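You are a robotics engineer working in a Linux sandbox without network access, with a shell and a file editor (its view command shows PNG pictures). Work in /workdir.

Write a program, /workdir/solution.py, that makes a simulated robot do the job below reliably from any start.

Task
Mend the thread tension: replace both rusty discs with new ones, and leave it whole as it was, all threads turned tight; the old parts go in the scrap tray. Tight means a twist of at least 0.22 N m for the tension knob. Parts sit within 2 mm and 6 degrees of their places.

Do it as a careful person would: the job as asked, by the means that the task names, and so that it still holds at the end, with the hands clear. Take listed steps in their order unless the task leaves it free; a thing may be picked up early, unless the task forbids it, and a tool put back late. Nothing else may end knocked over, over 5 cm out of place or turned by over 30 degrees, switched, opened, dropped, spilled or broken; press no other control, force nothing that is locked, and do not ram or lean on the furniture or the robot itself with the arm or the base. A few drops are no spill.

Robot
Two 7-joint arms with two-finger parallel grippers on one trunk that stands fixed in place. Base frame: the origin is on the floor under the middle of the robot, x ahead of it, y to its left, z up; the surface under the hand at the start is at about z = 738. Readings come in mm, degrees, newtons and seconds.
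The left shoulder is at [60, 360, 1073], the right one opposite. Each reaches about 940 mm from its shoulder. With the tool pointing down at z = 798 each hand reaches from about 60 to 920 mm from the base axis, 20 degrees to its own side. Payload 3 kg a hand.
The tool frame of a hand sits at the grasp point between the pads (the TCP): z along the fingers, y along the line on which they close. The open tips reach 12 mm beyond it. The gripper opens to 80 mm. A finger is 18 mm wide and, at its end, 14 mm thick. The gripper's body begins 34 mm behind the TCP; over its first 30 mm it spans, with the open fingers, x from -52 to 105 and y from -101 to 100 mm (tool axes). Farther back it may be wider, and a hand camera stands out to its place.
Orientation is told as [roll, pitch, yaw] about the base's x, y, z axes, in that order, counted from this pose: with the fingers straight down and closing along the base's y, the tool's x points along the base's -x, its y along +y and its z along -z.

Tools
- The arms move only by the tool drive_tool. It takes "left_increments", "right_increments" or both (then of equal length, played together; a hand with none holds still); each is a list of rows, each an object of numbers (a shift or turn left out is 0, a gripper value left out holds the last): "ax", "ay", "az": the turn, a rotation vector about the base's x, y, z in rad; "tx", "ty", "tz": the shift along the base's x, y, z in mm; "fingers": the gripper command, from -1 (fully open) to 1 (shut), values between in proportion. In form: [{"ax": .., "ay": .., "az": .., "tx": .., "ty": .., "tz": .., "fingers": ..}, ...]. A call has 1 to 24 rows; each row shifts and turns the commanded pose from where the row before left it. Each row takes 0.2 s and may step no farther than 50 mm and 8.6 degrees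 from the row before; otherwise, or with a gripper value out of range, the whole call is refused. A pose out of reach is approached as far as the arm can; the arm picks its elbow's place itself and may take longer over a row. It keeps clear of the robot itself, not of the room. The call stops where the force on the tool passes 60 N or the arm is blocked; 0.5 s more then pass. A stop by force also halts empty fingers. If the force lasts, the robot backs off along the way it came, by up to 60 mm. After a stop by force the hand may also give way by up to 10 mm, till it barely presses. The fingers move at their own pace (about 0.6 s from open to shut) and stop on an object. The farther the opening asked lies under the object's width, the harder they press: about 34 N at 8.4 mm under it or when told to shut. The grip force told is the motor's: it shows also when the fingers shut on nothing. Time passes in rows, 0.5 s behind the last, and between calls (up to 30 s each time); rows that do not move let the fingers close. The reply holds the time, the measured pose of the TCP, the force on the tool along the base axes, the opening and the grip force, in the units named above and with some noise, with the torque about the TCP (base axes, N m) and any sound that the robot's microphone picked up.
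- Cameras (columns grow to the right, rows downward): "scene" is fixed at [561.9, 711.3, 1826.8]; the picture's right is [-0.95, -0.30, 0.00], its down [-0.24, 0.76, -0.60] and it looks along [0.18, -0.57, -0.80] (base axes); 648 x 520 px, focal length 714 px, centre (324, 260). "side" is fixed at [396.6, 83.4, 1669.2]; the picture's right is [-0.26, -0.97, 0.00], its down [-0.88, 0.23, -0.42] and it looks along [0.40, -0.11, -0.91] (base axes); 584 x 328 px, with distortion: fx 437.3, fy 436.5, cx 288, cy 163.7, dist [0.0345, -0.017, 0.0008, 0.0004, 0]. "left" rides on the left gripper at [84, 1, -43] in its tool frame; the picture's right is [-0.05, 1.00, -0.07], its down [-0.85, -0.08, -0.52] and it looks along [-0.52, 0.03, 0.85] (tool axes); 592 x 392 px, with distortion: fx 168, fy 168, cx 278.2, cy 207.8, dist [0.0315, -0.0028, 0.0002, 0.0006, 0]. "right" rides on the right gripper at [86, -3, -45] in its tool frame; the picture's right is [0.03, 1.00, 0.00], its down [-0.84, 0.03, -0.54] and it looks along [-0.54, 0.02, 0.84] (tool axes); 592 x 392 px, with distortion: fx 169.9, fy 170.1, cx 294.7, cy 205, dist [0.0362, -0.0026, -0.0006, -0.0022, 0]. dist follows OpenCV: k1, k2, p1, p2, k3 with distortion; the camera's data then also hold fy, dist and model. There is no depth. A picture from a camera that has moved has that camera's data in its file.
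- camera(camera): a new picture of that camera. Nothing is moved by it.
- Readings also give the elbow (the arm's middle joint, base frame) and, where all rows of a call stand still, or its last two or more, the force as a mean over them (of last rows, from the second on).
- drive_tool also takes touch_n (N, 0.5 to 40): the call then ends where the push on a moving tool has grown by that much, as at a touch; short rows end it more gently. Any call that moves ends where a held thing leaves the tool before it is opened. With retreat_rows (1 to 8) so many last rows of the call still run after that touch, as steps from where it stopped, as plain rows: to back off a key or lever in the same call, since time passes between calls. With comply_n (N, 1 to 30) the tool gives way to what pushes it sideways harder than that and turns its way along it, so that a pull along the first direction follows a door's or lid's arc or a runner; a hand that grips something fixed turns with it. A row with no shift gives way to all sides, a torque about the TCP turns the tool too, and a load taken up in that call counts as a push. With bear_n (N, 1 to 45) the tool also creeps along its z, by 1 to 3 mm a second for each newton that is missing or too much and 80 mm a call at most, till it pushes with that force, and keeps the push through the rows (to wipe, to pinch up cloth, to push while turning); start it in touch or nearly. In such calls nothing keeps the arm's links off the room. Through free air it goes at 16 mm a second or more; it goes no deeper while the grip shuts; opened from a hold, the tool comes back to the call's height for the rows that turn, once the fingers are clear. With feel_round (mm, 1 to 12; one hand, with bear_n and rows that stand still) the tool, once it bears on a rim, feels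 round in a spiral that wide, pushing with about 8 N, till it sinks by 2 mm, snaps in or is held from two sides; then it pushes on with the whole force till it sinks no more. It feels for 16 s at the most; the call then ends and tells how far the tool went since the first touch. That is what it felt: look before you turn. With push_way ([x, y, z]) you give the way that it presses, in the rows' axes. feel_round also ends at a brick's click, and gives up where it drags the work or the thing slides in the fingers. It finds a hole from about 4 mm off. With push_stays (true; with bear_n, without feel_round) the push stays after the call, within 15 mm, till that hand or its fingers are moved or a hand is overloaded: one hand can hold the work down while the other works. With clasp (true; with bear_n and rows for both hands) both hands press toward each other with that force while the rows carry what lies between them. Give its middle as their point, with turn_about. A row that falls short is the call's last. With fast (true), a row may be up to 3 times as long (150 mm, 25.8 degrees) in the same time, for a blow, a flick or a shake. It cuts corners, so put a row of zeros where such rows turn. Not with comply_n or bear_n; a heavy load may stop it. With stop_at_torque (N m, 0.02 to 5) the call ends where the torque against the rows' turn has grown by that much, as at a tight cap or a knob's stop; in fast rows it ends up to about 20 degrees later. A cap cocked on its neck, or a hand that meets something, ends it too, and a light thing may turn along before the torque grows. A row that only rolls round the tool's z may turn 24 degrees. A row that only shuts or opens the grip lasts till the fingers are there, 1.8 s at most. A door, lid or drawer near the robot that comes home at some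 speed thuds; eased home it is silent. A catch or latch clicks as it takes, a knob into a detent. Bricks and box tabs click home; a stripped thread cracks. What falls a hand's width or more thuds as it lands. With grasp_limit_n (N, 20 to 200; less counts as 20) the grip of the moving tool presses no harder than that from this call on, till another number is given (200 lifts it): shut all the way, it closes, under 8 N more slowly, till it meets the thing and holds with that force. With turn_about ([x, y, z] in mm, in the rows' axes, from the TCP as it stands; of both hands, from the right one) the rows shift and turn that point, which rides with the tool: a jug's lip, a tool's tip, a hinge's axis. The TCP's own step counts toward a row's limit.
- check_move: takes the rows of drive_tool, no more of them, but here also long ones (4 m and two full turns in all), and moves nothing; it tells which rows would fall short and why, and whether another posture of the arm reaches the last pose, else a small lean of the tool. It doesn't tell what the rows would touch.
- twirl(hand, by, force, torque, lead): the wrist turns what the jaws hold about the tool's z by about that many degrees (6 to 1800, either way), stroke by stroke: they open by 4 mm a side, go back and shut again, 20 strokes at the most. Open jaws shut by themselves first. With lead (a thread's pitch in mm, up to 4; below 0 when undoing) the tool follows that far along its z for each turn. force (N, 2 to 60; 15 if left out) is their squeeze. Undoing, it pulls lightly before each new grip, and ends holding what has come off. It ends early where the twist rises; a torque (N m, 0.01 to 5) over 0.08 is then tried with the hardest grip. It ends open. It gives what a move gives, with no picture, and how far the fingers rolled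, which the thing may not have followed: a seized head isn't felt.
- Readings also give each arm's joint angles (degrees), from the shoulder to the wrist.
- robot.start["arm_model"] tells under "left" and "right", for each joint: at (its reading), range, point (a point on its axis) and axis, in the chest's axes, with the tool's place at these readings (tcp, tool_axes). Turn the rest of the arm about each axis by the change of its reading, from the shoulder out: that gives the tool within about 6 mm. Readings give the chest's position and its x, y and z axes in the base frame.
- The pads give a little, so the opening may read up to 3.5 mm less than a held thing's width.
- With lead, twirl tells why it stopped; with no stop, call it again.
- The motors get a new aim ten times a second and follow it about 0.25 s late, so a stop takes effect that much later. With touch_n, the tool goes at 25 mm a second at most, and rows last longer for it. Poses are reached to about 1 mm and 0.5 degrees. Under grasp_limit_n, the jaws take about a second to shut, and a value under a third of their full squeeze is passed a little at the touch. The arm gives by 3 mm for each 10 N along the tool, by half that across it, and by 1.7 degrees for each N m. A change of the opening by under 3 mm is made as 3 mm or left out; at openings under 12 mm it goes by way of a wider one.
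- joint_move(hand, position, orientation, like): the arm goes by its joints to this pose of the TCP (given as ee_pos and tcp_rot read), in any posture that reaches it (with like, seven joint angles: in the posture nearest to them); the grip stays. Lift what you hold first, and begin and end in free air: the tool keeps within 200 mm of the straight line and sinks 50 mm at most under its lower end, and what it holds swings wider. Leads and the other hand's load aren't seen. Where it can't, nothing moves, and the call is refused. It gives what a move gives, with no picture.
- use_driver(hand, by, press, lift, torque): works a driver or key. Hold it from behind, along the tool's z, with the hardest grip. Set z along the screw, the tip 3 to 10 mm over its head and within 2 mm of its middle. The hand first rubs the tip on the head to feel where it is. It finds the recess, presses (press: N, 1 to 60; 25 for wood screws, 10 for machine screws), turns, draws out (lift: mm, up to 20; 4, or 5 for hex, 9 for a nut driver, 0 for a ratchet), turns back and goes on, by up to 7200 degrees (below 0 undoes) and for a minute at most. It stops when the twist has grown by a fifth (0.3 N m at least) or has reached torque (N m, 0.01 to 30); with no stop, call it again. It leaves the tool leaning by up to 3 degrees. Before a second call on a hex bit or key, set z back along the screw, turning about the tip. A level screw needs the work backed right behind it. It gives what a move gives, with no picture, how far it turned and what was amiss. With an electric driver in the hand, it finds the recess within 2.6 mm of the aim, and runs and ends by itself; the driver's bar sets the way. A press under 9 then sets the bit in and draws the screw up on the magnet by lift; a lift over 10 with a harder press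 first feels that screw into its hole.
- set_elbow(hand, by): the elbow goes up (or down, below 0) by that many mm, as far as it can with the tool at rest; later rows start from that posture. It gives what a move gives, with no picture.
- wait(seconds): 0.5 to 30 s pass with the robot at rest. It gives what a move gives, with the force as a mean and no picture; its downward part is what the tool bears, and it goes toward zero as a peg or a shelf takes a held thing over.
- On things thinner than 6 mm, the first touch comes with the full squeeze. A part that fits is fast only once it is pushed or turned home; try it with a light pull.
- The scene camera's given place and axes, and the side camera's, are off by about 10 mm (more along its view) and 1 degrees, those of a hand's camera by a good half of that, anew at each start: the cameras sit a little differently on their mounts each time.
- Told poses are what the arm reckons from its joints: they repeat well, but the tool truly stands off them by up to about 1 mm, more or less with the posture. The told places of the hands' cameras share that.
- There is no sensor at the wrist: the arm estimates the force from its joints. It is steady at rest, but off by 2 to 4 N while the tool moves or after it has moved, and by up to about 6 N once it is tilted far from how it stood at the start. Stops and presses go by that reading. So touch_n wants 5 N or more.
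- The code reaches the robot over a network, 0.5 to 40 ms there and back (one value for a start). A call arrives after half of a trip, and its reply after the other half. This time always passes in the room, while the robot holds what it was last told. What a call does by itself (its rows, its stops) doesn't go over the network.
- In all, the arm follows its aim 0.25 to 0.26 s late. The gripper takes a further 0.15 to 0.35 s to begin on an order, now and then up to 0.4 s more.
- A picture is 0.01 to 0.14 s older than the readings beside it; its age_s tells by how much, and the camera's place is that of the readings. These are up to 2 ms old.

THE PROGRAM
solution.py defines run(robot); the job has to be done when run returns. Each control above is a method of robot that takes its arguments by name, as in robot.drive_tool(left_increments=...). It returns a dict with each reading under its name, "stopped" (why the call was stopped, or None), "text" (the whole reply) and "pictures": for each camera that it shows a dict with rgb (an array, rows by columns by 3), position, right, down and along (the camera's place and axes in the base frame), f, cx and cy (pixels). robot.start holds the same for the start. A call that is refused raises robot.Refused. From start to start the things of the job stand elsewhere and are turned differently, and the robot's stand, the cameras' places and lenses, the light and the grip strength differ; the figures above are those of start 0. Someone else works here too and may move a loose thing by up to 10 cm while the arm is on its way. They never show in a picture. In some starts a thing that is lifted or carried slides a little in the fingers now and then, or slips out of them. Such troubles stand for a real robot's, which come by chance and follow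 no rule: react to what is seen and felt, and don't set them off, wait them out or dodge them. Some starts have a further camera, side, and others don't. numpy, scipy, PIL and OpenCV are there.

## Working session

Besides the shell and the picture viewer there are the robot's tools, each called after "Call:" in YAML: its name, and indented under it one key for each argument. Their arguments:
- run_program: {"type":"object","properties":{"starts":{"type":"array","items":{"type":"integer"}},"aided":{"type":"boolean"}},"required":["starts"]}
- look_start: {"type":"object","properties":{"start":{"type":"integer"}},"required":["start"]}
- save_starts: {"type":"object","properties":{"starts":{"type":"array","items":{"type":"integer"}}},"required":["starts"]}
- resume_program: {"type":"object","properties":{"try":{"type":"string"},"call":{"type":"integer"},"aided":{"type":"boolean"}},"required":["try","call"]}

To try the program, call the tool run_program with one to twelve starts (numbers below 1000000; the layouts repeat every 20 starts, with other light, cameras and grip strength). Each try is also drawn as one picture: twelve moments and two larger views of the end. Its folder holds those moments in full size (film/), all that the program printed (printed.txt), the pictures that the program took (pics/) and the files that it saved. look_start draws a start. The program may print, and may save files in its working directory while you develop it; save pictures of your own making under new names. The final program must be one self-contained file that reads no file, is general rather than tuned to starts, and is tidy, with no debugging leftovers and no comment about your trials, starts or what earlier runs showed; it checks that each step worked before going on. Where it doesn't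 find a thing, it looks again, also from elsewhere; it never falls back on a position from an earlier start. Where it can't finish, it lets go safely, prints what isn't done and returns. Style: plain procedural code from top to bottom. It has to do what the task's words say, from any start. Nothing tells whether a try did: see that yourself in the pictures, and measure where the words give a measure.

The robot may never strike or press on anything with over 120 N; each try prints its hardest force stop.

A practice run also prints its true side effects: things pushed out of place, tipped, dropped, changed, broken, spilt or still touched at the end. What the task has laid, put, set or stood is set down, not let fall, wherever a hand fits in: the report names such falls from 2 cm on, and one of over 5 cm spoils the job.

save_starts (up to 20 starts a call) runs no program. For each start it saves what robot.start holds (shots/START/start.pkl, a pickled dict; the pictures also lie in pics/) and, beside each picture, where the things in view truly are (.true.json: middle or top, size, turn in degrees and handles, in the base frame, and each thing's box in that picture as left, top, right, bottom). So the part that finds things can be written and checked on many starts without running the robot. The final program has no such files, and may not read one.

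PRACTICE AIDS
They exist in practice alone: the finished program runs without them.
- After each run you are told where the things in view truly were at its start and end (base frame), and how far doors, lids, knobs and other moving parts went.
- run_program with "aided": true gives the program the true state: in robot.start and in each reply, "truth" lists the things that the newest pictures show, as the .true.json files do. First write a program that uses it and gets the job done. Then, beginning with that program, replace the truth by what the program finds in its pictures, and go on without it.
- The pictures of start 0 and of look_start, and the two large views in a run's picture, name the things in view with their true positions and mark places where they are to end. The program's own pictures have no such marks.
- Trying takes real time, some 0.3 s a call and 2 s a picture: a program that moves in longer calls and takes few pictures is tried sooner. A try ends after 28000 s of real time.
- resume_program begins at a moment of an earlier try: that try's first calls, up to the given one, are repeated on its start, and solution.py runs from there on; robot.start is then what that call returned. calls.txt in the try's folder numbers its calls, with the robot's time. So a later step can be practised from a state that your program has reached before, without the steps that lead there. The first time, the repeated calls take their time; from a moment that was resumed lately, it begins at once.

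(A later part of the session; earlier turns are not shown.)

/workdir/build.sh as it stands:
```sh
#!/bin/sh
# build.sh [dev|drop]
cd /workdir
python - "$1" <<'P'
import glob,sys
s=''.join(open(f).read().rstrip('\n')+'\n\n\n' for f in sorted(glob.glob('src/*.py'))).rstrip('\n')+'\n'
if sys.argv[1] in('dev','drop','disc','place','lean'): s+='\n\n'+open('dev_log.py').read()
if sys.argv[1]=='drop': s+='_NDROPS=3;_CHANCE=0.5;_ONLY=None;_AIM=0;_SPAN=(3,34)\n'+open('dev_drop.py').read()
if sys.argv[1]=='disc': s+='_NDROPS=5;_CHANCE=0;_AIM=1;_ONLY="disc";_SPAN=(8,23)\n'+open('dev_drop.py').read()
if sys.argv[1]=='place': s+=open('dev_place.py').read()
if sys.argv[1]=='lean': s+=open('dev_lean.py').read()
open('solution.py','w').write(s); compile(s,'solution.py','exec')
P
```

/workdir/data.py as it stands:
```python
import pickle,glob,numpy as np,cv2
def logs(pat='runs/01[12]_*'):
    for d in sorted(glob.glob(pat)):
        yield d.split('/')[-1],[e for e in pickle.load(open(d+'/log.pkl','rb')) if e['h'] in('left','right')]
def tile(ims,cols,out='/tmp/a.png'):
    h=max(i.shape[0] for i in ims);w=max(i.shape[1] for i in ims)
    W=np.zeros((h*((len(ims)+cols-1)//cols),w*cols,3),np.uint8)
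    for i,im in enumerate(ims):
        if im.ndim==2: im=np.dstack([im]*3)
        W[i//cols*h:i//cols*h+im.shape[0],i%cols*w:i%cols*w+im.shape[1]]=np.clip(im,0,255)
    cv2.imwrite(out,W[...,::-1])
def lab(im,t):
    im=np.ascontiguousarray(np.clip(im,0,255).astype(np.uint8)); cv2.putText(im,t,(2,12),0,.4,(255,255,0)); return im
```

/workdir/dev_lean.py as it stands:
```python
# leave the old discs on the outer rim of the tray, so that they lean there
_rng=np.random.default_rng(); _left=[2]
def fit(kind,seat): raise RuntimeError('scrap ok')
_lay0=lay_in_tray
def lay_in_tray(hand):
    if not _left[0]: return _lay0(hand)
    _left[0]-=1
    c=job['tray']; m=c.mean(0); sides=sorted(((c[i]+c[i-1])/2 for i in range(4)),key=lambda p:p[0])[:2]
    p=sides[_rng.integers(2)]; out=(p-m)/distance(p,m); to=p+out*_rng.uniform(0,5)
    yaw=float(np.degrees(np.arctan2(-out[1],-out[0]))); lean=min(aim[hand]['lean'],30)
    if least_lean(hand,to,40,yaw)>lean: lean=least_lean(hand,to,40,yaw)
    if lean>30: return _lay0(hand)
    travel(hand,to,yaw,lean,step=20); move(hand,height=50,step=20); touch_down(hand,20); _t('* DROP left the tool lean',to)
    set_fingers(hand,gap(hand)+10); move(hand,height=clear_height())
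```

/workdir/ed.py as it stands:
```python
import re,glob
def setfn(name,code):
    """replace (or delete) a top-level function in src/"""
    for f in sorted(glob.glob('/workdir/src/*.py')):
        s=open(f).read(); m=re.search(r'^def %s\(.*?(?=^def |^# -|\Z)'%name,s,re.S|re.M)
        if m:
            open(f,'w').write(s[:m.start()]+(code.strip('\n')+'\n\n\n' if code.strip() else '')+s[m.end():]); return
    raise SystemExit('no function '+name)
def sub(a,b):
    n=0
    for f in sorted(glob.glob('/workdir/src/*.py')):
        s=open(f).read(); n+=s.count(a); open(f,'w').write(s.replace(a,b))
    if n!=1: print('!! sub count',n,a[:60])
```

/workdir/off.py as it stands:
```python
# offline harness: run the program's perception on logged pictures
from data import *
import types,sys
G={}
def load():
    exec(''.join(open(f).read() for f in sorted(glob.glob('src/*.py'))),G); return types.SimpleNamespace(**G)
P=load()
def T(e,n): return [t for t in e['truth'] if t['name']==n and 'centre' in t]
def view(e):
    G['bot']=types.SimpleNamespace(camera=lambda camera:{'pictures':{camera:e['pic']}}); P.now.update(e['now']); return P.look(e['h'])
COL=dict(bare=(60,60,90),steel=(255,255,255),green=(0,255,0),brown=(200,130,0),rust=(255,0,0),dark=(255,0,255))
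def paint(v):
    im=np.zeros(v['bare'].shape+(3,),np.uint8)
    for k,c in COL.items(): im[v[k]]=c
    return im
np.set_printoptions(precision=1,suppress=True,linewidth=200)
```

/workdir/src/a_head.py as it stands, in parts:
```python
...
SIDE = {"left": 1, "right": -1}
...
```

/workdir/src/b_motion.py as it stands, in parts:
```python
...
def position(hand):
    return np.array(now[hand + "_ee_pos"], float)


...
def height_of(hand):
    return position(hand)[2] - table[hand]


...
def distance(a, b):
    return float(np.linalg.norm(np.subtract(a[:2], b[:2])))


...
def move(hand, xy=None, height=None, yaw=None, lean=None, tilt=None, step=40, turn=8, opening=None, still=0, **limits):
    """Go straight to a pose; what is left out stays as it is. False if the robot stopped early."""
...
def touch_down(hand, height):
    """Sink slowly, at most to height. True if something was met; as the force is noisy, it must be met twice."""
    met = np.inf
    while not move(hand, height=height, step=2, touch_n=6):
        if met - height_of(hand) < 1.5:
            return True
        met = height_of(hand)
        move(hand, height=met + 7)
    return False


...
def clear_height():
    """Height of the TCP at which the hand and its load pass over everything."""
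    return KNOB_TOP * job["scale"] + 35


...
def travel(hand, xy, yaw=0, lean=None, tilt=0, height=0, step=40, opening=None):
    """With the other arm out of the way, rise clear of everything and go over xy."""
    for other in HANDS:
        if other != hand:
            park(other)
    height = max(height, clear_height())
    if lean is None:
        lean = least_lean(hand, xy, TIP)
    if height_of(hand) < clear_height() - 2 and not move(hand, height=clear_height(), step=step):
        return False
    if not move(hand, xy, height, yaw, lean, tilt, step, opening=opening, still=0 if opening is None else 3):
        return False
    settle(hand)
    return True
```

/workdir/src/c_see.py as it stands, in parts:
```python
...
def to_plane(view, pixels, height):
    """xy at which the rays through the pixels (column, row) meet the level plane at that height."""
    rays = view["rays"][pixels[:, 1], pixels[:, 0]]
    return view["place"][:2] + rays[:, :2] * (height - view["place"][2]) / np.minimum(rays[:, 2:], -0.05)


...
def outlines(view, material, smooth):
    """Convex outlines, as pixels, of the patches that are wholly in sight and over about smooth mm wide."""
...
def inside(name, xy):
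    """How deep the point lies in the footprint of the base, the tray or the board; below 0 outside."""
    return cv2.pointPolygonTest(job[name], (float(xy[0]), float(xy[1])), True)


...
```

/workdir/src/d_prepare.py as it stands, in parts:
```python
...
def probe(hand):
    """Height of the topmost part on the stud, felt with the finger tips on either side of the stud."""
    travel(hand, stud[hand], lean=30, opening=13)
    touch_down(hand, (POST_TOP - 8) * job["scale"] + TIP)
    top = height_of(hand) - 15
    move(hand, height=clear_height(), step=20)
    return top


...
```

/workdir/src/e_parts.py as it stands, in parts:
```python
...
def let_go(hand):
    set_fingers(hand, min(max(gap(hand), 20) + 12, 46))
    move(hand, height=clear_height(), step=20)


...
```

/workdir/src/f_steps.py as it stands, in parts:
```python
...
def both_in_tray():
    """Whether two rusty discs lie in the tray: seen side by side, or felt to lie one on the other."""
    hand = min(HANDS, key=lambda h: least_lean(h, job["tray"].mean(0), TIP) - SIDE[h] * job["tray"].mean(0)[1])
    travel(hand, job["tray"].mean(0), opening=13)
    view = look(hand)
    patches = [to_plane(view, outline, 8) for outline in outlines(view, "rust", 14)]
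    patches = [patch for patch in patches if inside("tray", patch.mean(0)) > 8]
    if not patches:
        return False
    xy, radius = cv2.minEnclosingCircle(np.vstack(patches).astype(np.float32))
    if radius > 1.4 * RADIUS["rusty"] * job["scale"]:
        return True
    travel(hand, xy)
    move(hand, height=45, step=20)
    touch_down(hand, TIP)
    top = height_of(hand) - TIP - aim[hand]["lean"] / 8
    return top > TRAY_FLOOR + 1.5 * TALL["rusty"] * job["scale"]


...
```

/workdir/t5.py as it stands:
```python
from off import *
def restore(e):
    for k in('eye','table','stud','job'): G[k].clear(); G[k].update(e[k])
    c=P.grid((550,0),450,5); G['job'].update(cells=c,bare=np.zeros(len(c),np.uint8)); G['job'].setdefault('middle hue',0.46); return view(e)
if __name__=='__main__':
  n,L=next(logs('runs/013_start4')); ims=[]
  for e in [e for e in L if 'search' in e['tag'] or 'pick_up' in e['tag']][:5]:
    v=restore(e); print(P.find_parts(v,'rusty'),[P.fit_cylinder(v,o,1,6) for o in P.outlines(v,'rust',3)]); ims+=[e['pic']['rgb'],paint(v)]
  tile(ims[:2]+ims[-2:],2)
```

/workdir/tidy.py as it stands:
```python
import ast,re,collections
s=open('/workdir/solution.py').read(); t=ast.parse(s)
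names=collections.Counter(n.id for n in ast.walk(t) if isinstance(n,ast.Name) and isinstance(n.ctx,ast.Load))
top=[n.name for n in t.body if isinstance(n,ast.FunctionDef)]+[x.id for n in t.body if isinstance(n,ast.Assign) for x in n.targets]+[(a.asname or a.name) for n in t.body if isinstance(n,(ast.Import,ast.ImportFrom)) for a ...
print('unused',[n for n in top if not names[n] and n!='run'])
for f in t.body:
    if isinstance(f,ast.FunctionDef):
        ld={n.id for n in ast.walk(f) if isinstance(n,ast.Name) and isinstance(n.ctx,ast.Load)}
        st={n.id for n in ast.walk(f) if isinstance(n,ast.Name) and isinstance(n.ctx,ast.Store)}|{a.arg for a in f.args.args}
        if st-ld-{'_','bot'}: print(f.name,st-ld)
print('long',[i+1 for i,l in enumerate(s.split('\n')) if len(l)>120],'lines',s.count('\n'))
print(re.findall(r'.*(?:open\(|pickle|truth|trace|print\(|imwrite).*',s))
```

View /tmp/a.png

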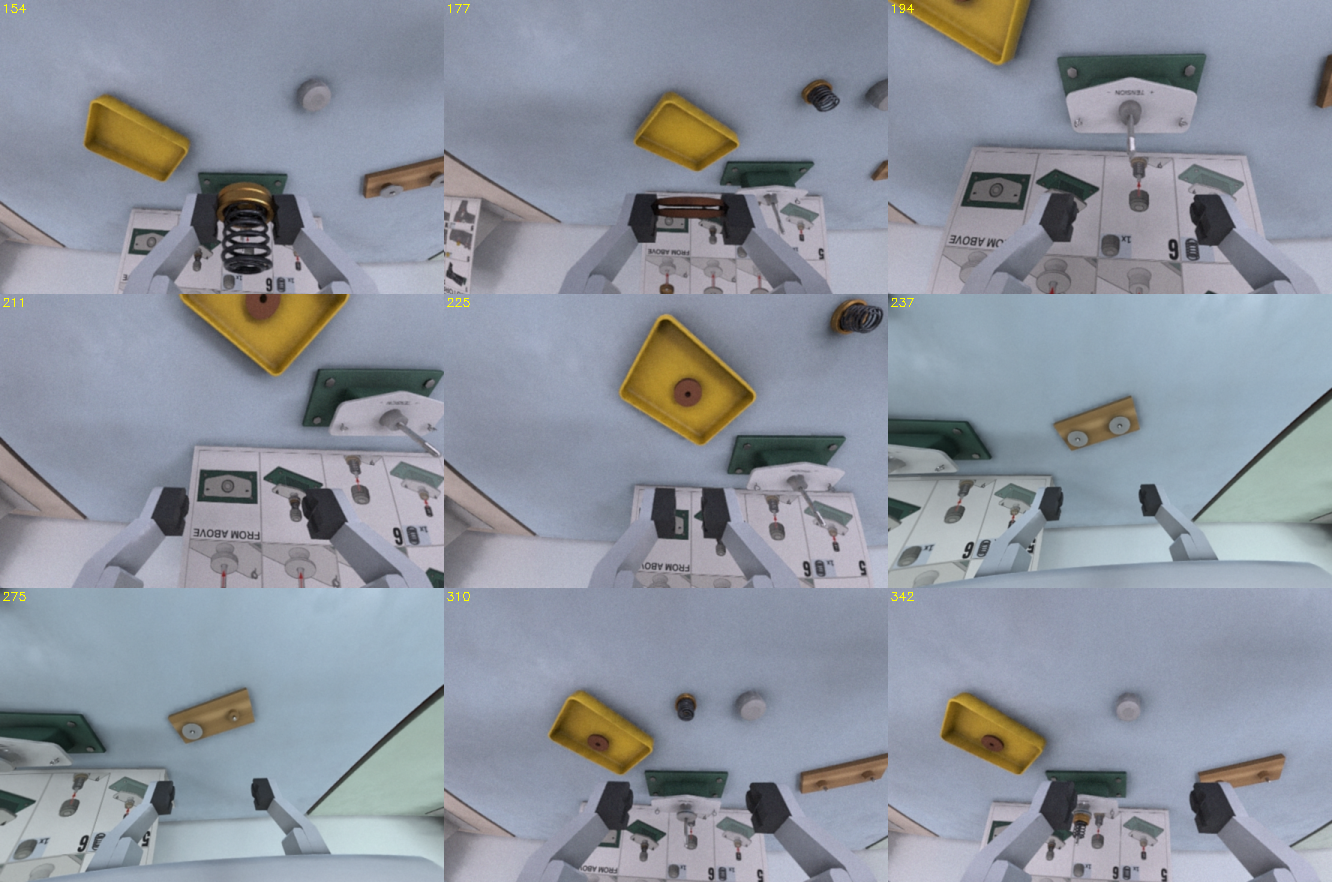

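```bash
cd /workdir && awk '{d=$2-p; p=$2; if($1>=186&&$1<=205) printf "%s:%.1f%s ",$1,d,($4=="camera"?"C":"")}' runs/061_start167/calls.txt; echo; awk '{d=$2-p; p=$2; if($1>=183&&$1<=201) printf "%s:%.1f%s ",$1,d,($4=="camera"?"C":"")}' runs/062_start167/calls.txt; echo; ls runs/061_start175/pics/*.png | sed 's/.*\///' | tr '\n' ' '; python - <<'E'
from data import *
import json
F=[f for f in sorted(glob.glob('runs/061_start175/pics/*.png')) if '/000' not in f]
ims=[lab(cv2.imread(f)[...,::-1],f[-14:]) for f in F[21:25]]
for f in F[19:25]: print(f[-14:],{k:v for k,v in json.load(open(f[:-3]+'json')).items() if k in('position','along')})
tile(ims,2)
E
```

```text
186:5.5 187:0.9 188:0.7 189:0.0C 190:3.6 191:0.0C 192:0.9 193:1.7 194:3.4 195:0.7 196:1.7 197:0.5 198:2.6 199:3.1 200:0.7 201:0.7 202:0.1C 203:1.6 204:1.1 205:0.1C 
183:5.4 184:1.0 185:0.7 186:0.0C 187:3.6 188:0.0C 189:0.9 190:1.8 191:3.5 192:0.7 193:1.7 194:1.6 195:2.1 196:3.1 197:0.8 198:0.0C 199:1.7 200:1.1 201:0.0C 
000_left.png 000_right.png 000_scene.png 000_side.png 004_left.png 007_left.png 012_right.png 014_right.png 026_left.png 029_left.png 041_right.png 044_right.png 047_right.png 128_right.png 151_right.png 175_right.png 192_right.png 194_right.png 196_right.png 198_right.png 200_right.png 205_right.png 207_right.png 209_right.png 211_right.png 216_right.png 221_left.png 226_right.png 230_right.png 259_right.png 262_right.png 288_right.png 291_right.png 319_right.png 322_right.png /209_right.png {'position': [553.7, -67.4, 940.5], 'along': [0.6191, 0.0685, -0.7823]}
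/211_right.png {'position': [633.5, -195.0, 941.4], 'along': [-0.0644, 0.6188, -0.7829]}
/216_right.png {'position': [641.7, 53.0, 941.0], 'along': [0.0641, -0.6205, -0.7816]}
s/221_left.png {'position': [468.8, 189.4, 942.6], 'along': [0.5588, 0.0717, -0.8262]}
/226_right.png {'position': [614.9, -266.1, 941.6], 'along': [0.6197, 0.0713, -0.7817]}
/230_right.png {'position': [652.4, -296.5, 883.4], 'along': [0.6192, 0.0713, -0.782]}
```

View /tmp/a.png

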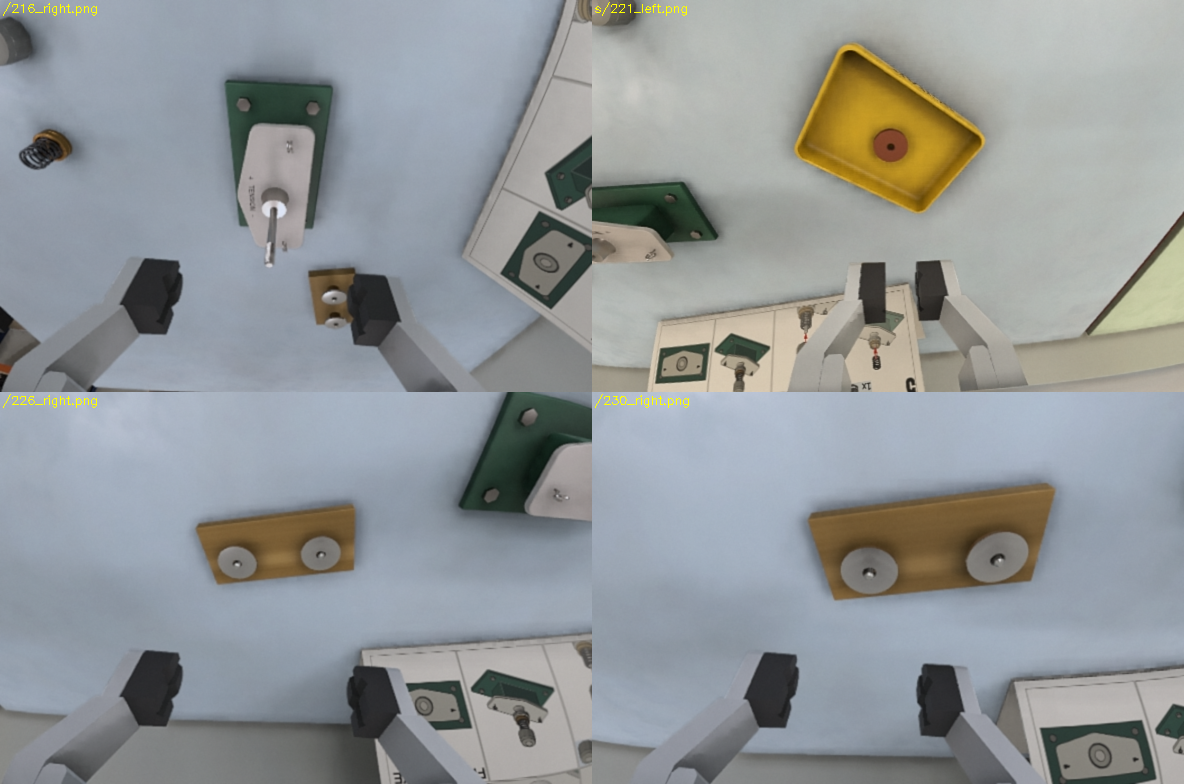

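```bash
cd /workdir && cat > solution.py <<'E'
def run(robot):
    print("\n".join(l[:400] for l in robot.start["text"].split("\n") if not l.startswith(("left_","chest","right_elbow"))))
E
cat > t51.py <<'E'
from t5 import *
import json
from scipy.ndimage import binary_fill_holes
n,L=next(logs('runs/062_start175')); e=[e for e in L if 'both_in' in e['tag']][0]
E=[('175orig',dict(e,pic=dict(e['pic'],rgb=cv2.imread('runs/061_start175/pics/221_left.png')[...,::-1].copy())))]
for d in sorted(glob.glob('runs/0[56]*/log.pkl')):
    n,L=next(logs(d[:-8])); E+=[(n,e) for e in L if 'both_in' in e['tag']]
for n,e in E:
    v=restore(e); r=[]
    for w in(14,6):
        ps=[P.to_plane(v,o,8) for o in P.outlines(v,'rust',w)]
        r.append([tuple(int(x) for x in sorted(cv2.minAreaRect(p.astype(np.float32))[1])) for p in ps if P.inside('tray',p.mean(0))>8])
    print(n,r)
E
python t51.py
```

```text
175orig [[], [(27, 28)]]
056_start262 [[(28, 35)], [(28, 35)]]
056_start265 [[(27, 29)], [(27, 29)]]
056_start266 [[(27, 31)], [(28, 31)]]
056_start277 [[(32, 39)], [(32, 39)]]
057_start266 [[(28, 30)], [(28, 30)]]
057_start267 [[(30, 32)], [(31, 32)]]
057_start269 [[(29, 34)], [(29, 34)]]
057_start272 [[(15, 24)], [(29, 29)]]
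057_start274 [[(30, 32)], [(30, 32)]]
057_start278 [[(32, 36)], [(34, 35)]]
058_start241 [[], [(27, 27)]]
058_start244 [[(28, 30)], [(29, 30)]]
058_start246 [[(29, 30)], [(28, 32)]]
058_start249 [[], [(28, 28)]]
058_start250 [[(35, 37)], [(35, 37)]]
058_start272 [[], [(29, 29)]]
059_start241 [[(29, 35)], [(29, 35)]]
059_start249 [[(28, 30)], [(29, 30)]]
059_start250 [[(32, 33)], [(31, 34)]]
059_start272 [[(30, 32)], [(31, 32)]]
060_start249 [[(28, 36)], [(29, 36)]]
060_start250 [[(30, 36)], [(30, 36)]]
060_start272 [[(30, 33)], [(30, 33)]]
062_start167 [[(31, 34)], [(31, 34)]]
062_start175 [[(28, 29)], [(28, 30)]]
```

Call:
resume_program:
  try: "061_start167"
  call: 197

```text
start 167: the program ran to its end; ended at 343 s after 0 calls; force stops 1, the hardest at 80 N; side effects: scrap tray is still touched; picture: runs/063_start167/film.png
truly, at the start (base frame, mm): tension disc middle [723.0, 148.0, 757.0], turned -57.0 degrees; tension disc middle [697.0, 216.0, 757.0], turned 120.0 degrees; spring cup middle [742.0, -100.0, 809.0], turned -91.0 degrees; tension spring middle [742.0, -100.0, 822.0], turned -91.0 degrees; tension knob middle [742.0, -100.0, 848.0], turned -118.0 degrees; rusty disc middle [742.0, -100.0, 798.0], turned -91.0 degrees; rusty disc middle [742.0, -100.0, 802.0], turned -91.0 degrees; scrap tray top [626.0, -252.0, 738.0], turned 52.0 degrees; scrap tray middle [626.0, -252.0, 747.0], turned 52.0 degrees; peg board middle [709.0, 182.0, 749.0], turned 111.0 degrees
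truly, at the end (base frame, mm): tension disc middle [723.0, 148.0, 757.0], turned -57.0 degrees; tension disc middle [697.0, 216.0, 757.0], turned 120.0 degrees; spring cup middle [560.0, -100.0, 739.0], turned -99.0 degrees; tension spring middle [560.0, -100.0, 752.0], turned -96.0 degrees; tension knob middle [561.0, -20.0, 746.0], turned -28.0 degrees; rusty disc middle [627.0, -237.0, 740.0], turned -83.0 degrees; rusty disc middle [626.0, -235.0, 745.0], turned -82.0 degrees; scrap tray top [613.0, -222.0, 738.0], turned 45.0 degrees; scrap tray middle [613.0, -222.0, 747.0], turned 45.0 degrees; leaflet middle [928.0, -143.0, 869.0], turned -93.0 degrees; peg board middle [709.0, 182.0, 749.0], turned 111.0 degrees
time: 343.0
right_ee_pos: [632.8, -247.7, 771.0]
right_tcp_rot: [-0.4, -1.8, 0.0]
right_force: [-0.4, -0.2, 4.6]
right_torque: [-0.05, -0.14, 0.02]
right_finger_gap: 12.9
right_finger_force: 0.1
right_joint angles: [-6.5, 36.5, 16.1, 118.5, -23.3, 26.1, 27.5]
right joints allow a turn about the tool's z of: [140.0, -260.0]
stops so far: 1, the hardest at 80 N
stopped in row 1 (right hand): the force on the tool passed its limit at 80 N (the readings are from after the stop); the commanded pose is now the measured one
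```

```bash
cd /workdir && python - <<'E'
from ed import *
setfn('park','''
def rise(hand):
    """Go straight up, clear of everything; gently at first, as a quick start jerks the tool. False if stopped."""
    if height_of(hand) > clear_height() - 2:
        return True
    if height_of(hand) < clear_height() - 20 and not move(hand, height=height_of(hand) + 9, step=3):
        return False
    return move(hand, height=clear_height(), step=20)


def park(hand):
    rest = (420, 450 * SIDE[hand])
    if distance(position(hand), rest) > 10 and any(rise(hand) for _ in range(3)):
        move(hand, height=max(height_of(hand), 200))
        move(hand, rest, 300, yaw=0, lean=0, tilt=0)
''')
sub('''    if height_of(hand) < clear_height() - 2 and not move(hand, height=clear_height(), step=step):
''','''    if not rise(hand):
''')
sub('''    top = height_of(hand) - 15
    move(hand, height=clear_height(), step=20)
''','''    top = height_of(hand) - 15
    rise(hand)
''')
sub('''+ 12, 46))
    move(hand, height=clear_height(), step=20)
''','''+ 12, 46))
    rise(hand)
''')
sub("move(hand, height=met + 7)","move(hand, height=met + 7, step=4)")
sub('''outlines(view, "rust", 14)]
    patches = [patch for patch in patches if inside("tray", patch.mean(0)) > 8]
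''','''outlines(view, "rust", 6)]
    patches = [patch for patch in patches if inside("tray", patch.mean(0)) > 8 and np.ptp(patch, axis=0).min() > 15]
''')
sub('''aim[hand]["lean"] / 8
    return top >''','''aim[hand]["lean"] / 8
    rise(hand)
    return top >''')
E
grep -n "clear_height()" src/*.py; ./build.sh && python tidy.py | head -2
```

```text
src/b_motion.py:110:def clear_height():
src/b_motion.py:127:    if height_of(hand) > clear_height() - 2:
src/b_motion.py:129:    if height_of(hand) < clear_height() - 20 and not move(hand, height=height_of(hand) + 9, step=3):
src/b_motion.py:131:    return move(hand, height=clear_height(), step=20)
src/b_motion.py:146:    height = max(height, clear_height())
src/e_parts.py:111:        lowest = clear_height() - 15
src/f_steps.py:34:    if lift_off(hand, clear_height()):
src/f_steps.py:44:    if lift_off(hand, clear_height()):
src/f_steps.py:86:    elif lift_off(hand, clear_height()):
src/f_steps.py:183:    elif lift_off(hand, clear_height()):
src/f_steps.py:265:            if height_of(hand) > clear_height() - 5:
unused []
long [] lines 1165
```

```bash
cd /workdir && cp solution.py sol_064_clean.py && cp -r src src_064 && grep -c "development" solution.py
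```

```text
0
```

Call:
run_program:
  starts: [176,177,178,179,180,181,182,183,184,185,186,187]

```text
start 176: the program ran to its end; ended at 778 s after 470 calls; force stops 0; side effects: none; picture: runs/064_start176/film.png
truly, at the start (base frame, mm): tension disc middle [636.0, -126.0, 765.0], turned -87.0 degrees; tension disc middle [665.0, -189.0, 765.0], turned 127.0 degrees; spring cup middle [756.0, 4.0, 816.0], turned -100.0 degrees; tension spring middle [756.0, 4.0, 828.0], turned -100.0 degrees; tension knob middle [756.0, 4.0, 852.0], turned -100.0 degrees; rusty disc middle [756.0, 4.0, 805.0], turned -100.0 degrees; rusty disc middle [756.0, 4.0, 809.0], turned -100.0 degrees; scrap tray top [748.0, 223.0, 747.0], turned -70.0 degrees; peg board middle [650.0, -158.0, 758.0], turned -65.0 degrees; scrap tray middle [748.0, 223.0, 756.0], turned -70.0 degrees
truly, at the end (base frame, mm): tension disc middle [756.0, 4.0, 805.0], turned -88.0 degrees; tension disc middle [756.0, 4.0, 809.0], turned 126.0 degrees; spring cup middle [756.0, 4.0, 816.0], turned -101.0 degrees; tension spring middle [756.0, 4.0, 828.0], turned -101.0 degrees; tension knob middle [756.0, 4.0, 852.0], turned 154.0 degrees; rusty disc middle [754.0, 220.0, 749.0], turned -100.0 degrees; rusty disc middle [754.0, 220.0, 753.0], turned -99.0 degrees; scrap tray top [749.0, 222.0, 747.0], turned -70.0 degrees

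start 177: the program ran to its end; ended at 780 s after 481 calls; force stops 0; side effects: none; picture: runs/064_start177/film.png
truly, at the start (base frame, mm): tension disc middle [674.0, -162.0, 761.0], turned 63.0 degrees; tension disc middle [633.0, -221.0, 761.0], turned 82.0 degrees; spring cup middle [672.0, -31.0, 814.0], turned -97.0 degrees; tension spring middle [672.0, -31.0, 827.0], turned -97.0 degrees; tension knob middle [672.0, -31.0, 853.0], turned -50.0 degrees; rusty disc middle [672.0, -31.0, 803.0], turned -97.0 degrees; rusty disc middle [672.0, -31.0, 807.0], turned -97.0 degrees; scrap tray top [753.0, 173.0, 742.0], turned -46.0 degrees; scrap tray middle [753.0, 173.0, 750.0], turned -46.0 degrees; peg board middle [654.0, -192.0, 752.0], turned -124.0 degrees
truly, at the end (base frame, mm): tension disc middle [672.0, -30.0, 803.0], turned 62.0 degrees; tension disc middle [672.0, -30.0, 807.0], turned 81.0 degrees; spring cup middle [672.0, -30.0, 813.0], turned -105.0 degrees; tension spring middle [672.0, -30.0, 826.0], turned -98.0 degrees; tension knob middle [672.0, -31.0, 852.0], turned -127.0 degrees; rusty disc middle [748.0, 173.0, 744.0], turned -97.0 degrees; rusty disc middle [756.0, 173.0, 748.0], turned -96.0 degrees; scrap tray top [753.0, 173.0, 742.0], turned -46.0 degrees

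start 178: the program ran to its end; ended at 776 s after 474 calls; force stops 0; side effects: none; picture: runs/064_start178/film.png
truly, at the start (base frame, mm): tension disc middle [582.0, -224.0, 756.0], turned -52.0 degrees; tension disc middle [613.0, -292.0, 756.0], turned 96.0 degrees; spring cup middle [674.0, -66.0, 810.0], turned -84.0 degrees; tension spring middle [674.0, -66.0, 823.0], turned -84.0 degrees; tension knob middle [674.0, -66.0, 851.0], turned -146.0 degrees; rusty disc middle [674.0, -66.0, 798.0], turned -84.0 degrees; rusty disc middle [674.0, -66.0, 803.0], turned -84.0 degrees; scrap tray top [634.0, 147.0, 736.0], turned -104.0 degrees; peg board middle [598.0, -258.0, 747.0], turned -65.0 degrees; scrap tray middle [634.0, 147.0, 744.0], turned -104.0 degrees; leaflet middle [899.0, -25.0, 859.0], turned -89.0 degrees
truly, at the end (base frame, mm): tension disc middle [674.0, -66.0, 803.0], turned -52.0 degrees; tension disc middle [674.0, -66.0, 798.0], turned 96.0 degrees; spring cup middle [675.0, -66.0, 809.0], turned -84.0 degrees; tension spring middle [675.0, -67.0, 823.0], turned -84.0 degrees; tension knob middle [674.0, -66.0, 849.0], turned -43.0 degrees; rusty disc middle [634.0, 148.0, 738.0], turned -84.0 degrees; rusty disc middle [636.0, 148.0, 742.0], turned -83.0 degrees; scrap tray top [634.0, 147.0, 736.0], turned -104.0 degrees; peg board middle [598.0, -258.0, 747.0], turned -65.0 degrees

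start 179: the program ran to its end; ended at 769 s after 481 calls; force stops 0; side effects: none; picture: runs/064_start179/film.png
truly, at the start (base frame, mm): tension disc middle [667.0, -298.0, 762.0], turned -106.0 degrees; tension disc middle [651.0, -363.0, 762.0], turned 72.0 degrees; spring cup middle [775.0, -123.0, 810.0], turned -90.0 degrees; tension spring middle [775.0, -123.0, 823.0], turned -90.0 degrees; tension knob middle [775.0, -123.0, 847.0], turned -123.0 degrees; rusty disc middle [775.0, -123.0, 800.0], turned -90.0 degrees; rusty disc middle [775.0, -123.0, 804.0], turned -90.0 degrees; scrap tray top [742.0, 124.0, 745.0], turned -104.0 degrees; scrap tray middle [742.0, 124.0, 753.0], turned -104.0 degrees; peg board middle [659.0, -331.0, 754.0], turned -104.0 degrees; leaflet middle [1007.0, -12.0, 883.0], turned -86.0 degrees
truly, at the end (base frame, mm): tension disc middle [775.0, -123.0, 804.0], turned -107.0 degrees; tension disc middle [775.0, -122.0, 800.0], turned 72.0 degrees; spring cup middle [775.0, -123.0, 810.0], turned -91.0 degrees; tension spring middle [775.0, -123.0, 822.0], turned -91.0 degrees; tension knob middle [775.0, -123.0, 846.0], turned -61.0 degrees; rusty disc middle [737.0, 119.0, 747.0], turned -65.0 degrees; rusty disc middle [737.0, 119.0, 751.0], turned -65.0 degrees; scrap tray top [743.0, 125.0, 745.0], turned -104.0 degrees; peg board middle [659.0, -331.0, 754.0], turned -104.0 degrees

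start 180: the program ran to its end; ended at 1102 s after 748 calls; force stops 0; side effects: none; picture: runs/064_start180/film.png
truly, at the start (base frame, mm): tension disc middle [782.0, -177.0, 759.0], turned -93.0 degrees; tension disc middle [790.0, -243.0, 759.0], turned 113.0 degrees; spring cup middle [770.0, 15.0, 806.0], turned -103.0 degrees; tension spring middle [770.0, 15.0, 818.0], turned -103.0 degrees; tension knob middle [770.0, 15.0, 841.0], turned 68.0 degrees; rusty disc middle [770.0, 15.0, 796.0], turned -103.0 degrees; rusty disc middle [770.0, 15.0, 800.0], turned -103.0 degrees; scrap tray top [761.0, 198.0, 742.0], turned -133.0 degrees; scrap tray middle [761.0, 198.0, 750.0], turned -133.0 degrees; peg board middle [786.0, -210.0, 751.0], turned -83.0 degrees
truly, at the end (base frame, mm): tension disc middle [771.0, 14.0, 796.0], turned -97.0 degrees; tension disc middle [771.0, 14.0, 800.0], turned 108.0 degrees; spring cup middle [770.0, 14.0, 806.0], turned -108.0 degrees; tension spring middle [771.0, 14.0, 818.0], turned -109.0 degrees; tension knob middle [770.0, 15.0, 841.0], turned -88.0 degrees; rusty disc middle [766.0, 197.0, 744.0], turned -103.0 degrees; rusty disc middle [766.0, 197.0, 747.0], turned -103.0 degrees; scrap tray top [762.0, 198.0, 742.0], turned -133.0 degrees; ratchet strap middle [389.0, -793.0, 753.0], turned -103.0 degrees

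start 181: the program ran to its end; ended at 785 s after 470 calls; force stops 0; side effects: none; picture: runs/064_start181/film.png
truly, at the start (base frame, mm): tension disc middle [834.0, -202.0, 756.0], turned -64.0 degrees; tension disc middle [846.0, -269.0, 756.0], turned -71.0 degrees; spring cup middle [782.0, 11.0, 805.0], turned -76.0 degrees; tension spring middle [782.0, 11.0, 818.0], turned -76.0 degrees; tension knob middle [782.0, 11.0, 843.0], turned 109.0 degrees; rusty disc middle [782.0, 11.0, 795.0], turned -76.0 degrees; rusty disc middle [782.0, 11.0, 799.0], turned -76.0 degrees; scrap tray top [706.0, 194.0, 739.0], turned -43.0 degrees; scrap tray middle [706.0, 194.0, 747.0], turned -43.0 degrees; peg board middle [840.0, -236.0, 749.0], turned -80.0 degrees
truly, at the end (base frame, mm): tension disc middle [782.0, 11.0, 799.0], turned -65.0 degrees; tension disc middle [782.0, 10.0, 795.0], turned -72.0 degrees; spring cup middle [782.0, 10.0, 805.0], turned -76.0 degrees; tension spring middle [783.0, 10.0, 817.0], turned -77.0 degrees; tension knob middle [782.0, 11.0, 841.0], turned -150.0 degrees; rusty disc middle [711.0, 193.0, 741.0], turned -76.0 degrees; rusty disc middle [711.0, 193.0, 745.0], turned -76.0 degrees; scrap tray top [708.0, 194.0, 739.0], turned -43.0 degrees

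start 182: the program ran to its end; ended at 755 s after 476 calls; force stops 0; side effects: none; picture: runs/064_start182/film.png
truly, at the start (base frame, mm): tension disc middle [789.0, -115.0, 752.0], turned 79.0 degrees; tension disc middle [771.0, -179.0, 752.0], turned 78.0 degrees; spring cup middle [713.0, 101.0, 800.0], turned -83.0 degrees; tension spring middle [713.0, 101.0, 812.0], turned -83.0 degrees; tension knob middle [713.0, 101.0, 836.0], turned -13.0 degrees; rusty disc middle [713.0, 101.0, 790.0], turned -83.0 degrees; rusty disc middle [713.0, 101.0, 794.0], turned -83.0 degrees; scrap tray top [683.0, 275.0, 735.0], turned -53.0 degrees; peg board middle [780.0, -148.0, 744.0], turned -106.0 degrees; scrap tray middle [683.0, 275.0, 743.0], turned -53.0 degrees
truly, at the end (base frame, mm): tension disc middle [713.0, 101.0, 794.0], turned 78.0 degrees; tension disc middle [713.0, 101.0, 790.0], turned 78.0 degrees; spring cup middle [713.0, 101.0, 800.0], turned -84.0 degrees; tension spring middle [713.0, 101.0, 812.0], turned -84.0 degrees; tension knob middle [713.0, 101.0, 835.0], turned -22.0 degrees; rusty disc middle [689.0, 271.0, 737.0], turned -83.0 degrees; rusty disc middle [689.0, 272.0, 741.0], turned -83.0 degrees; scrap tray top [684.0, 276.0, 735.0], turned -53.0 degrees; scrap tray middle [684.0, 276.0, 743.0], turned -53.0 degrees

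start 183: the program ran to its end; ended at 791 s after 492 calls; force stops 0; side effects: none; picture: runs/064_start183/film.png
truly, at the start (base frame, mm): tension disc middle [697.0, -162.0, 759.0], turned -56.0 degrees; tension disc middle [747.0, -215.0, 759.0], turned -63.0 degrees; spring cup middle [728.0, 58.0, 811.0], turned -79.0 degrees; tension spring middle [728.0, 58.0, 824.0], turned -79.0 degrees; tension knob middle [728.0, 58.0, 849.0], turned -79.0 degrees; rusty disc middle [728.0, 58.0, 800.0], turned -79.0 degrees; rusty disc middle [728.0, 58.0, 804.0], turned -79.0 degrees; scrap tray top [590.0, 205.0, 740.0], turned -74.0 degrees; peg board middle [722.0, -188.0, 750.0], turned -47.0 degrees; scrap tray middle [590.0, 205.0, 747.0], turned -74.0 degrees
truly, at the end (base frame, mm): tension disc middle [729.0, 58.0, 800.0], turned -57.0 degrees; tension disc middle [729.0, 59.0, 804.0], turned -64.0 degrees; spring cup middle [729.0, 58.0, 811.0], turned -78.0 degrees; tension spring middle [729.0, 58.0, 824.0], turned -78.0 degrees; tension knob middle [728.0, 58.0, 850.0], turned -58.0 degrees; rusty disc middle [595.0, 202.0, 742.0], turned -78.0 degrees; rusty disc middle [596.0, 201.0, 746.0], turned -79.0 degrees; scrap tray top [592.0, 205.0, 740.0], turned -74.0 degrees; scrap tray middle [592.0, 205.0, 747.0], turned -74.0 degrees

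start 184: the program ran to its end; ended at 781 s after 484 calls; force stops 0; side effects: none; picture: runs/064_start184/film.png
truly, at the start (base frame, mm): tension disc middle [784.0, -242.0, 768.0], turned 109.0 degrees; tension disc middle [785.0, -309.0, 768.0], turned -69.0 degrees; spring cup middle [786.0, -96.0, 816.0], turned -89.0 degrees; tension spring middle [786.0, -96.0, 828.0], turned -89.0 degrees; tension knob middle [786.0, -97.0, 853.0], turned 141.0 degrees; rusty disc middle [786.0, -97.0, 806.0], turned -89.0 degrees; rusty disc middle [786.0, -97.0, 810.0], turned -89.0 degrees; scrap tray top [765.0, 106.0, 750.0], turned -87.0 degrees; scrap tray middle [765.0, 106.0, 758.0], turned -87.0 degrees
truly, at the end (base frame, mm): tension disc middle [786.0, -97.0, 810.0], turned 108.0 degrees; tension disc middle [786.0, -97.0, 806.0], turned -69.0 degrees; spring cup middle [786.0, -97.0, 816.0], turned -89.0 degrees; tension spring middle [786.0, -97.0, 828.0], turned -90.0 degrees; tension knob middle [786.0, -97.0, 851.0], turned -148.0 degrees; rusty disc middle [759.0, 100.0, 752.0], turned -64.0 degrees; rusty disc middle [758.0, 100.0, 756.0], turned -64.0 degrees; scrap tray top [765.0, 106.0, 750.0], turned -87.0 degrees

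start 185: the program ran to its end; ended at 704 s after 441 calls; force stops 0; side effects: none; picture: runs/064_start185/film.png
truly, at the start (base frame, mm): tension disc middle [640.0, -269.0, 767.0], turned -65.0 degrees; tension disc middle [636.0, -335.0, 767.0], turned 93.0 degrees; spring cup middle [668.0, -106.0, 814.0], turned -96.0 degrees; tension spring middle [668.0, -106.0, 826.0], turned -96.0 degrees; tension knob middle [668.0, -106.0, 849.0], turned 157.0 degrees; rusty disc middle [668.0, -106.0, 804.0], turned -96.0 degrees; rusty disc middle [668.0, -106.0, 808.0], turned -96.0 degrees; scrap tray top [633.0, 74.0, 750.0], turned -112.0 degrees; scrap tray middle [633.0, 74.0, 759.0], turned -112.0 degrees; peg board middle [638.0, -302.0, 759.0], turned -93.0 degrees
truly, at the end (base frame, mm): tension disc middle [668.0, -105.0, 808.0], turned -66.0 degrees; tension disc middle [668.0, -105.0, 804.0], turned 94.0 degrees; spring cup middle [668.0, -106.0, 814.0], turned -98.0 degrees; tension spring middle [668.0, -106.0, 826.0], turned -98.0 degrees; tension knob middle [668.0, -106.0, 849.0], turned -110.0 degrees; rusty disc middle [634.0, 76.0, 752.0], turned -96.0 degrees; rusty disc middle [636.0, 76.0, 756.0], turned -96.0 degrees; scrap tray top [633.0, 74.0, 750.0], turned -112.0 degrees; peg board middle [638.0, -306.0, 759.0], turned -93.0 degrees

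start 186: the program ran to its end; ended at 775 s after 479 calls; force stops 0; side effects: none; picture: runs/064_start186/film.png
truly, at the start (base frame, mm): tension disc middle [555.0, -174.0, 751.0], turned 129.0 degrees; tension disc middle [591.0, -229.0, 751.0], turned -61.0 degrees; spring cup middle [724.0, 12.0, 799.0], turned -101.0 degrees; tension spring middle [724.0, 12.0, 811.0], turned -101.0 degrees; tension knob middle [724.0, 12.0, 834.0], turned 4.0 degrees; rusty disc middle [724.0, 12.0, 789.0], turned -101.0 degrees; rusty disc middle [724.0, 12.0, 793.0], turned -101.0 degrees; scrap tray top [763.0, 265.0, 734.0], turned -115.0 degrees; peg board middle [573.0, -202.0, 744.0], turned -56.0 degrees; scrap tray middle [763.0, 265.0, 743.0], turned -115.0 degrees
truly, at the end (base frame, mm): tension disc middle [724.0, 12.0, 789.0], turned 128.0 degrees; tension disc middle [725.0, 12.0, 793.0], turned -62.0 degrees; spring cup middle [724.0, 12.0, 799.0], turned -104.0 degrees; tension spring middle [725.0, 12.0, 811.0], turned -105.0 degrees; tension knob middle [724.0, 12.0, 834.0], turned -124.0 degrees; rusty disc middle [766.0, 265.0, 736.0], turned -101.0 degrees; rusty disc middle [766.0, 265.0, 740.0], turned -101.0 degrees; scrap tray top [766.0, 266.0, 734.0], turned -115.0 degrees; peg board middle [573.0, -202.0, 744.0], turned -56.0 degrees

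start 187: the program ran to its end; ended at 827 s after 493 calls; force stops 0; side effects: none; picture: runs/064_start187/film.png
truly, at the start (base frame, mm): tension disc middle [723.0, 148.0, 757.0], turned -58.0 degrees; tension disc middle [697.0, 216.0, 757.0], turned 120.0 degrees; spring cup middle [742.0, -100.0, 809.0], turned -91.0 degrees; tension spring middle [742.0, -100.0, 822.0], turned -91.0 degrees; tension knob middle [742.0, -100.0, 848.0], turned -118.0 degrees; rusty disc middle [742.0, -100.0, 798.0], turned -91.0 degrees; rusty disc middle [742.0, -100.0, 802.0], turned -91.0 degrees; scrap tray top [626.0, -252.0, 738.0], turned 52.0 degrees; peg board middle [709.0, 182.0, 749.0], turned 111.0 degrees; scrap tray middle [626.0, -252.0, 747.0], turned 52.0 degrees
truly, at the end (base frame, mm): tension disc middle [742.0, -100.0, 802.0], turned 7.0 degrees; tension disc middle [742.0, -100.0, 798.0], turned 121.0 degrees; spring cup middle [742.0, -101.0, 809.0], turned -92.0 degrees; tension spring middle [742.0, -101.0, 822.0], turned -92.0 degrees; tension knob middle [742.0, -100.0, 847.0], turned 165.0 degrees; rusty disc middle [630.0, -252.0, 740.0], turned -92.0 degrees; rusty disc middle [630.0, -252.0, 745.0], turned -94.0 degrees; scrap tray top [628.0, -251.0, 738.0], turned 52.0 degrees; scrap tray middle [628.0, -251.0, 747.0], turned 52.0 degrees
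```

```bash
cd /workdir && grep camera runs/064_start180/calls.txt | awk '{printf "%s ",$1}'; echo; L=$(grep camera runs/064_start180/calls.txt | tail -1 | cut -d' ' -f1); awk -v L=$L '{d=$2-p; p=$2; if($1>=L) printf "%.1f ",d}' runs/064_start180/calls.txt
```

```text
4 7 11 13 23 25 37 39 46 122 144 167 185 187 189 191 193 198 201 207 211 216 218 231 234 269 272 305 308 342 345 
0.0 1.1 0.9 1.7 2.1 0.9 1.8 0.7 1.5 1.6 1.1 1.7 2.5 0.8 1.0 2.2 0.9 1.5 0.9 0.9 0.8 0.9 1.9 1.6 0.9 1.9 2.6 1.0 1.9 0.7 1.9 2.1 0.8 1.5 1.5 0.7 4.1 1.8 0.7 2.4 1.6 0.7 4.1 1.5 0.7 2.4 1.5 0.7 4.2 1.8 0.7 2.3 0.7 1.6 0.7 4.1 1.5 0.8 2.3 1.5 0.7 4.1 1.6 0.7 2.3 0.7 1.6 0.7 4.5 1.5 0.7 2.4 1.5 0.7 4.2 1.3 0.8 2.3 0.7 1.5 0.8 4.1 1.7 0.7 2.4 0.7 0.7 1.5 0.7 4.2 1.3 0.7 2.3 0.8 1.5 0.7 4.5 1.5 0.8 2.3 0.7 1.5 0.7 4.6 1.3 0.7 2.3 1.5 0.8 1.9 1.5 0.7 1.1 0.8 1.1 1.1 1.1 1.1 1.2 1.1 1.5 1.1 1.2 1.1 1.1 1.1 1.2 1.1 1.1 1.1 1.1 1.2 1.1 1.1 1.1 1.2 1.1 1.1 1.1 1.1 1.2 1.1 1.1 1.1 1.2 1.5 0.7 1.7 1.5 0.8 0.8 1.5 0.8 0.7 1.1 1.1 1.2 1.1 1.1 1.1 1.5 1.2 1.1 1.1 1.1 1.2 1.1 1.1 1.1 1.2 1.1 1.1 1.1 1.1 1.2 1.1 1.1 1.1 1.2 1.1 1.1 1.1 1.1 1.2 1.1 1.3 0.7 1.8 0.8 0.7 1.5 0.7 1.0 1.5 0.8 0.7 1.1 1.1 1.1 1.2 1.1 1.1 1.5 1.1 1.2 1.1 1.1 1.1 1.2 1.1 1.1 1.1 1.1 1.2 1.1 1.1 1.1 1.2 1.1 1.1 1.1 1.1 1.2 1.1 1.1 1.1 1.2 1.5 0.7 1.7 1.5 0.8 1.0 1.5 0.7 0.8 1.1 1.1 1.1 1.1 1.2 1.1 1.3 1.1 1.2 1.1 1.1 1.1 1.2 1.1 1.1 1.1 1.1 1.2 1.1 1.1 1.1 1.1 1.2 1.1 1.1 1.1 1.1 1.2 1.1 1.1 1.1 1.6 0.7 1.7 1.5 0.7 1.1 1.5 0.7 0.7 1.2 1.1 1.1 1.1 1.2 1.1 1.5 1.1 1.2 1.1 1.1 1.1 1.1 1.2 1.1 1.1 1.1 1.2 1.1 1.1 1.1 1.1 1.2 1.1 1.1 1.1 1.2 1.1 1.1 1.1 1.1 1.6 0.7 1.7 1.5 0.7 6.2 1.3 0.7 2.3 1.6 0.7 3.1 1.3 0.7 1.3 1.2 1.1 1.1 1.1 1.1 1.2 1.5 1.1 1.1 1.2 1.1 1.1 1.1 1.1 1.2 1.1 1.1 1.1 1.1 1.2 1.1 1.1 1.1 1.2 1.1 1.1 1.1 1.2 1.1 1.1 1.1 1.5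 0.8 1.8 1.5 0.7 1.1 1.4 0.7 0.7 1.1 1.2 1.1 1.1 1.1 1.1 1.6 1.1 1.1 1.1 1.1 1.2 1.1 1.1 1.1 1.1 1.2 1.1 1.1 1.1 1.2 1.1 1.1 1.1 1.2 1.1 1.1 1.1 1.1 1.2 1.1 1.9 1.2 0.9 2.7 0.9 3.3 0.9 1.9 0.8 1.0 3.6 
```

View /workdir/runs/064_start180/film.png

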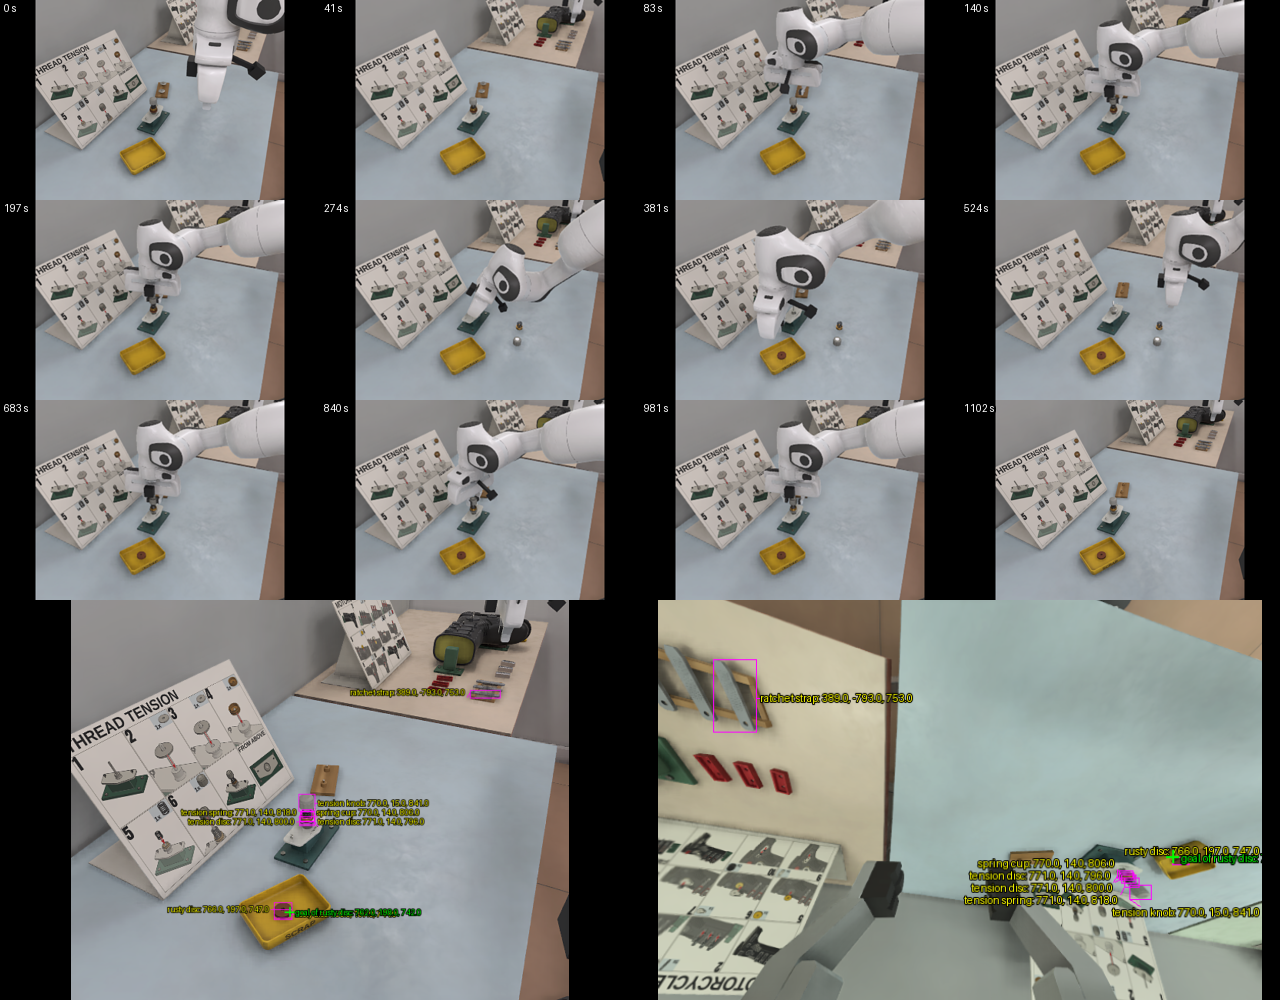

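```bash
cd /workdir && ./build.sh dev
```

```text
(no output)
```

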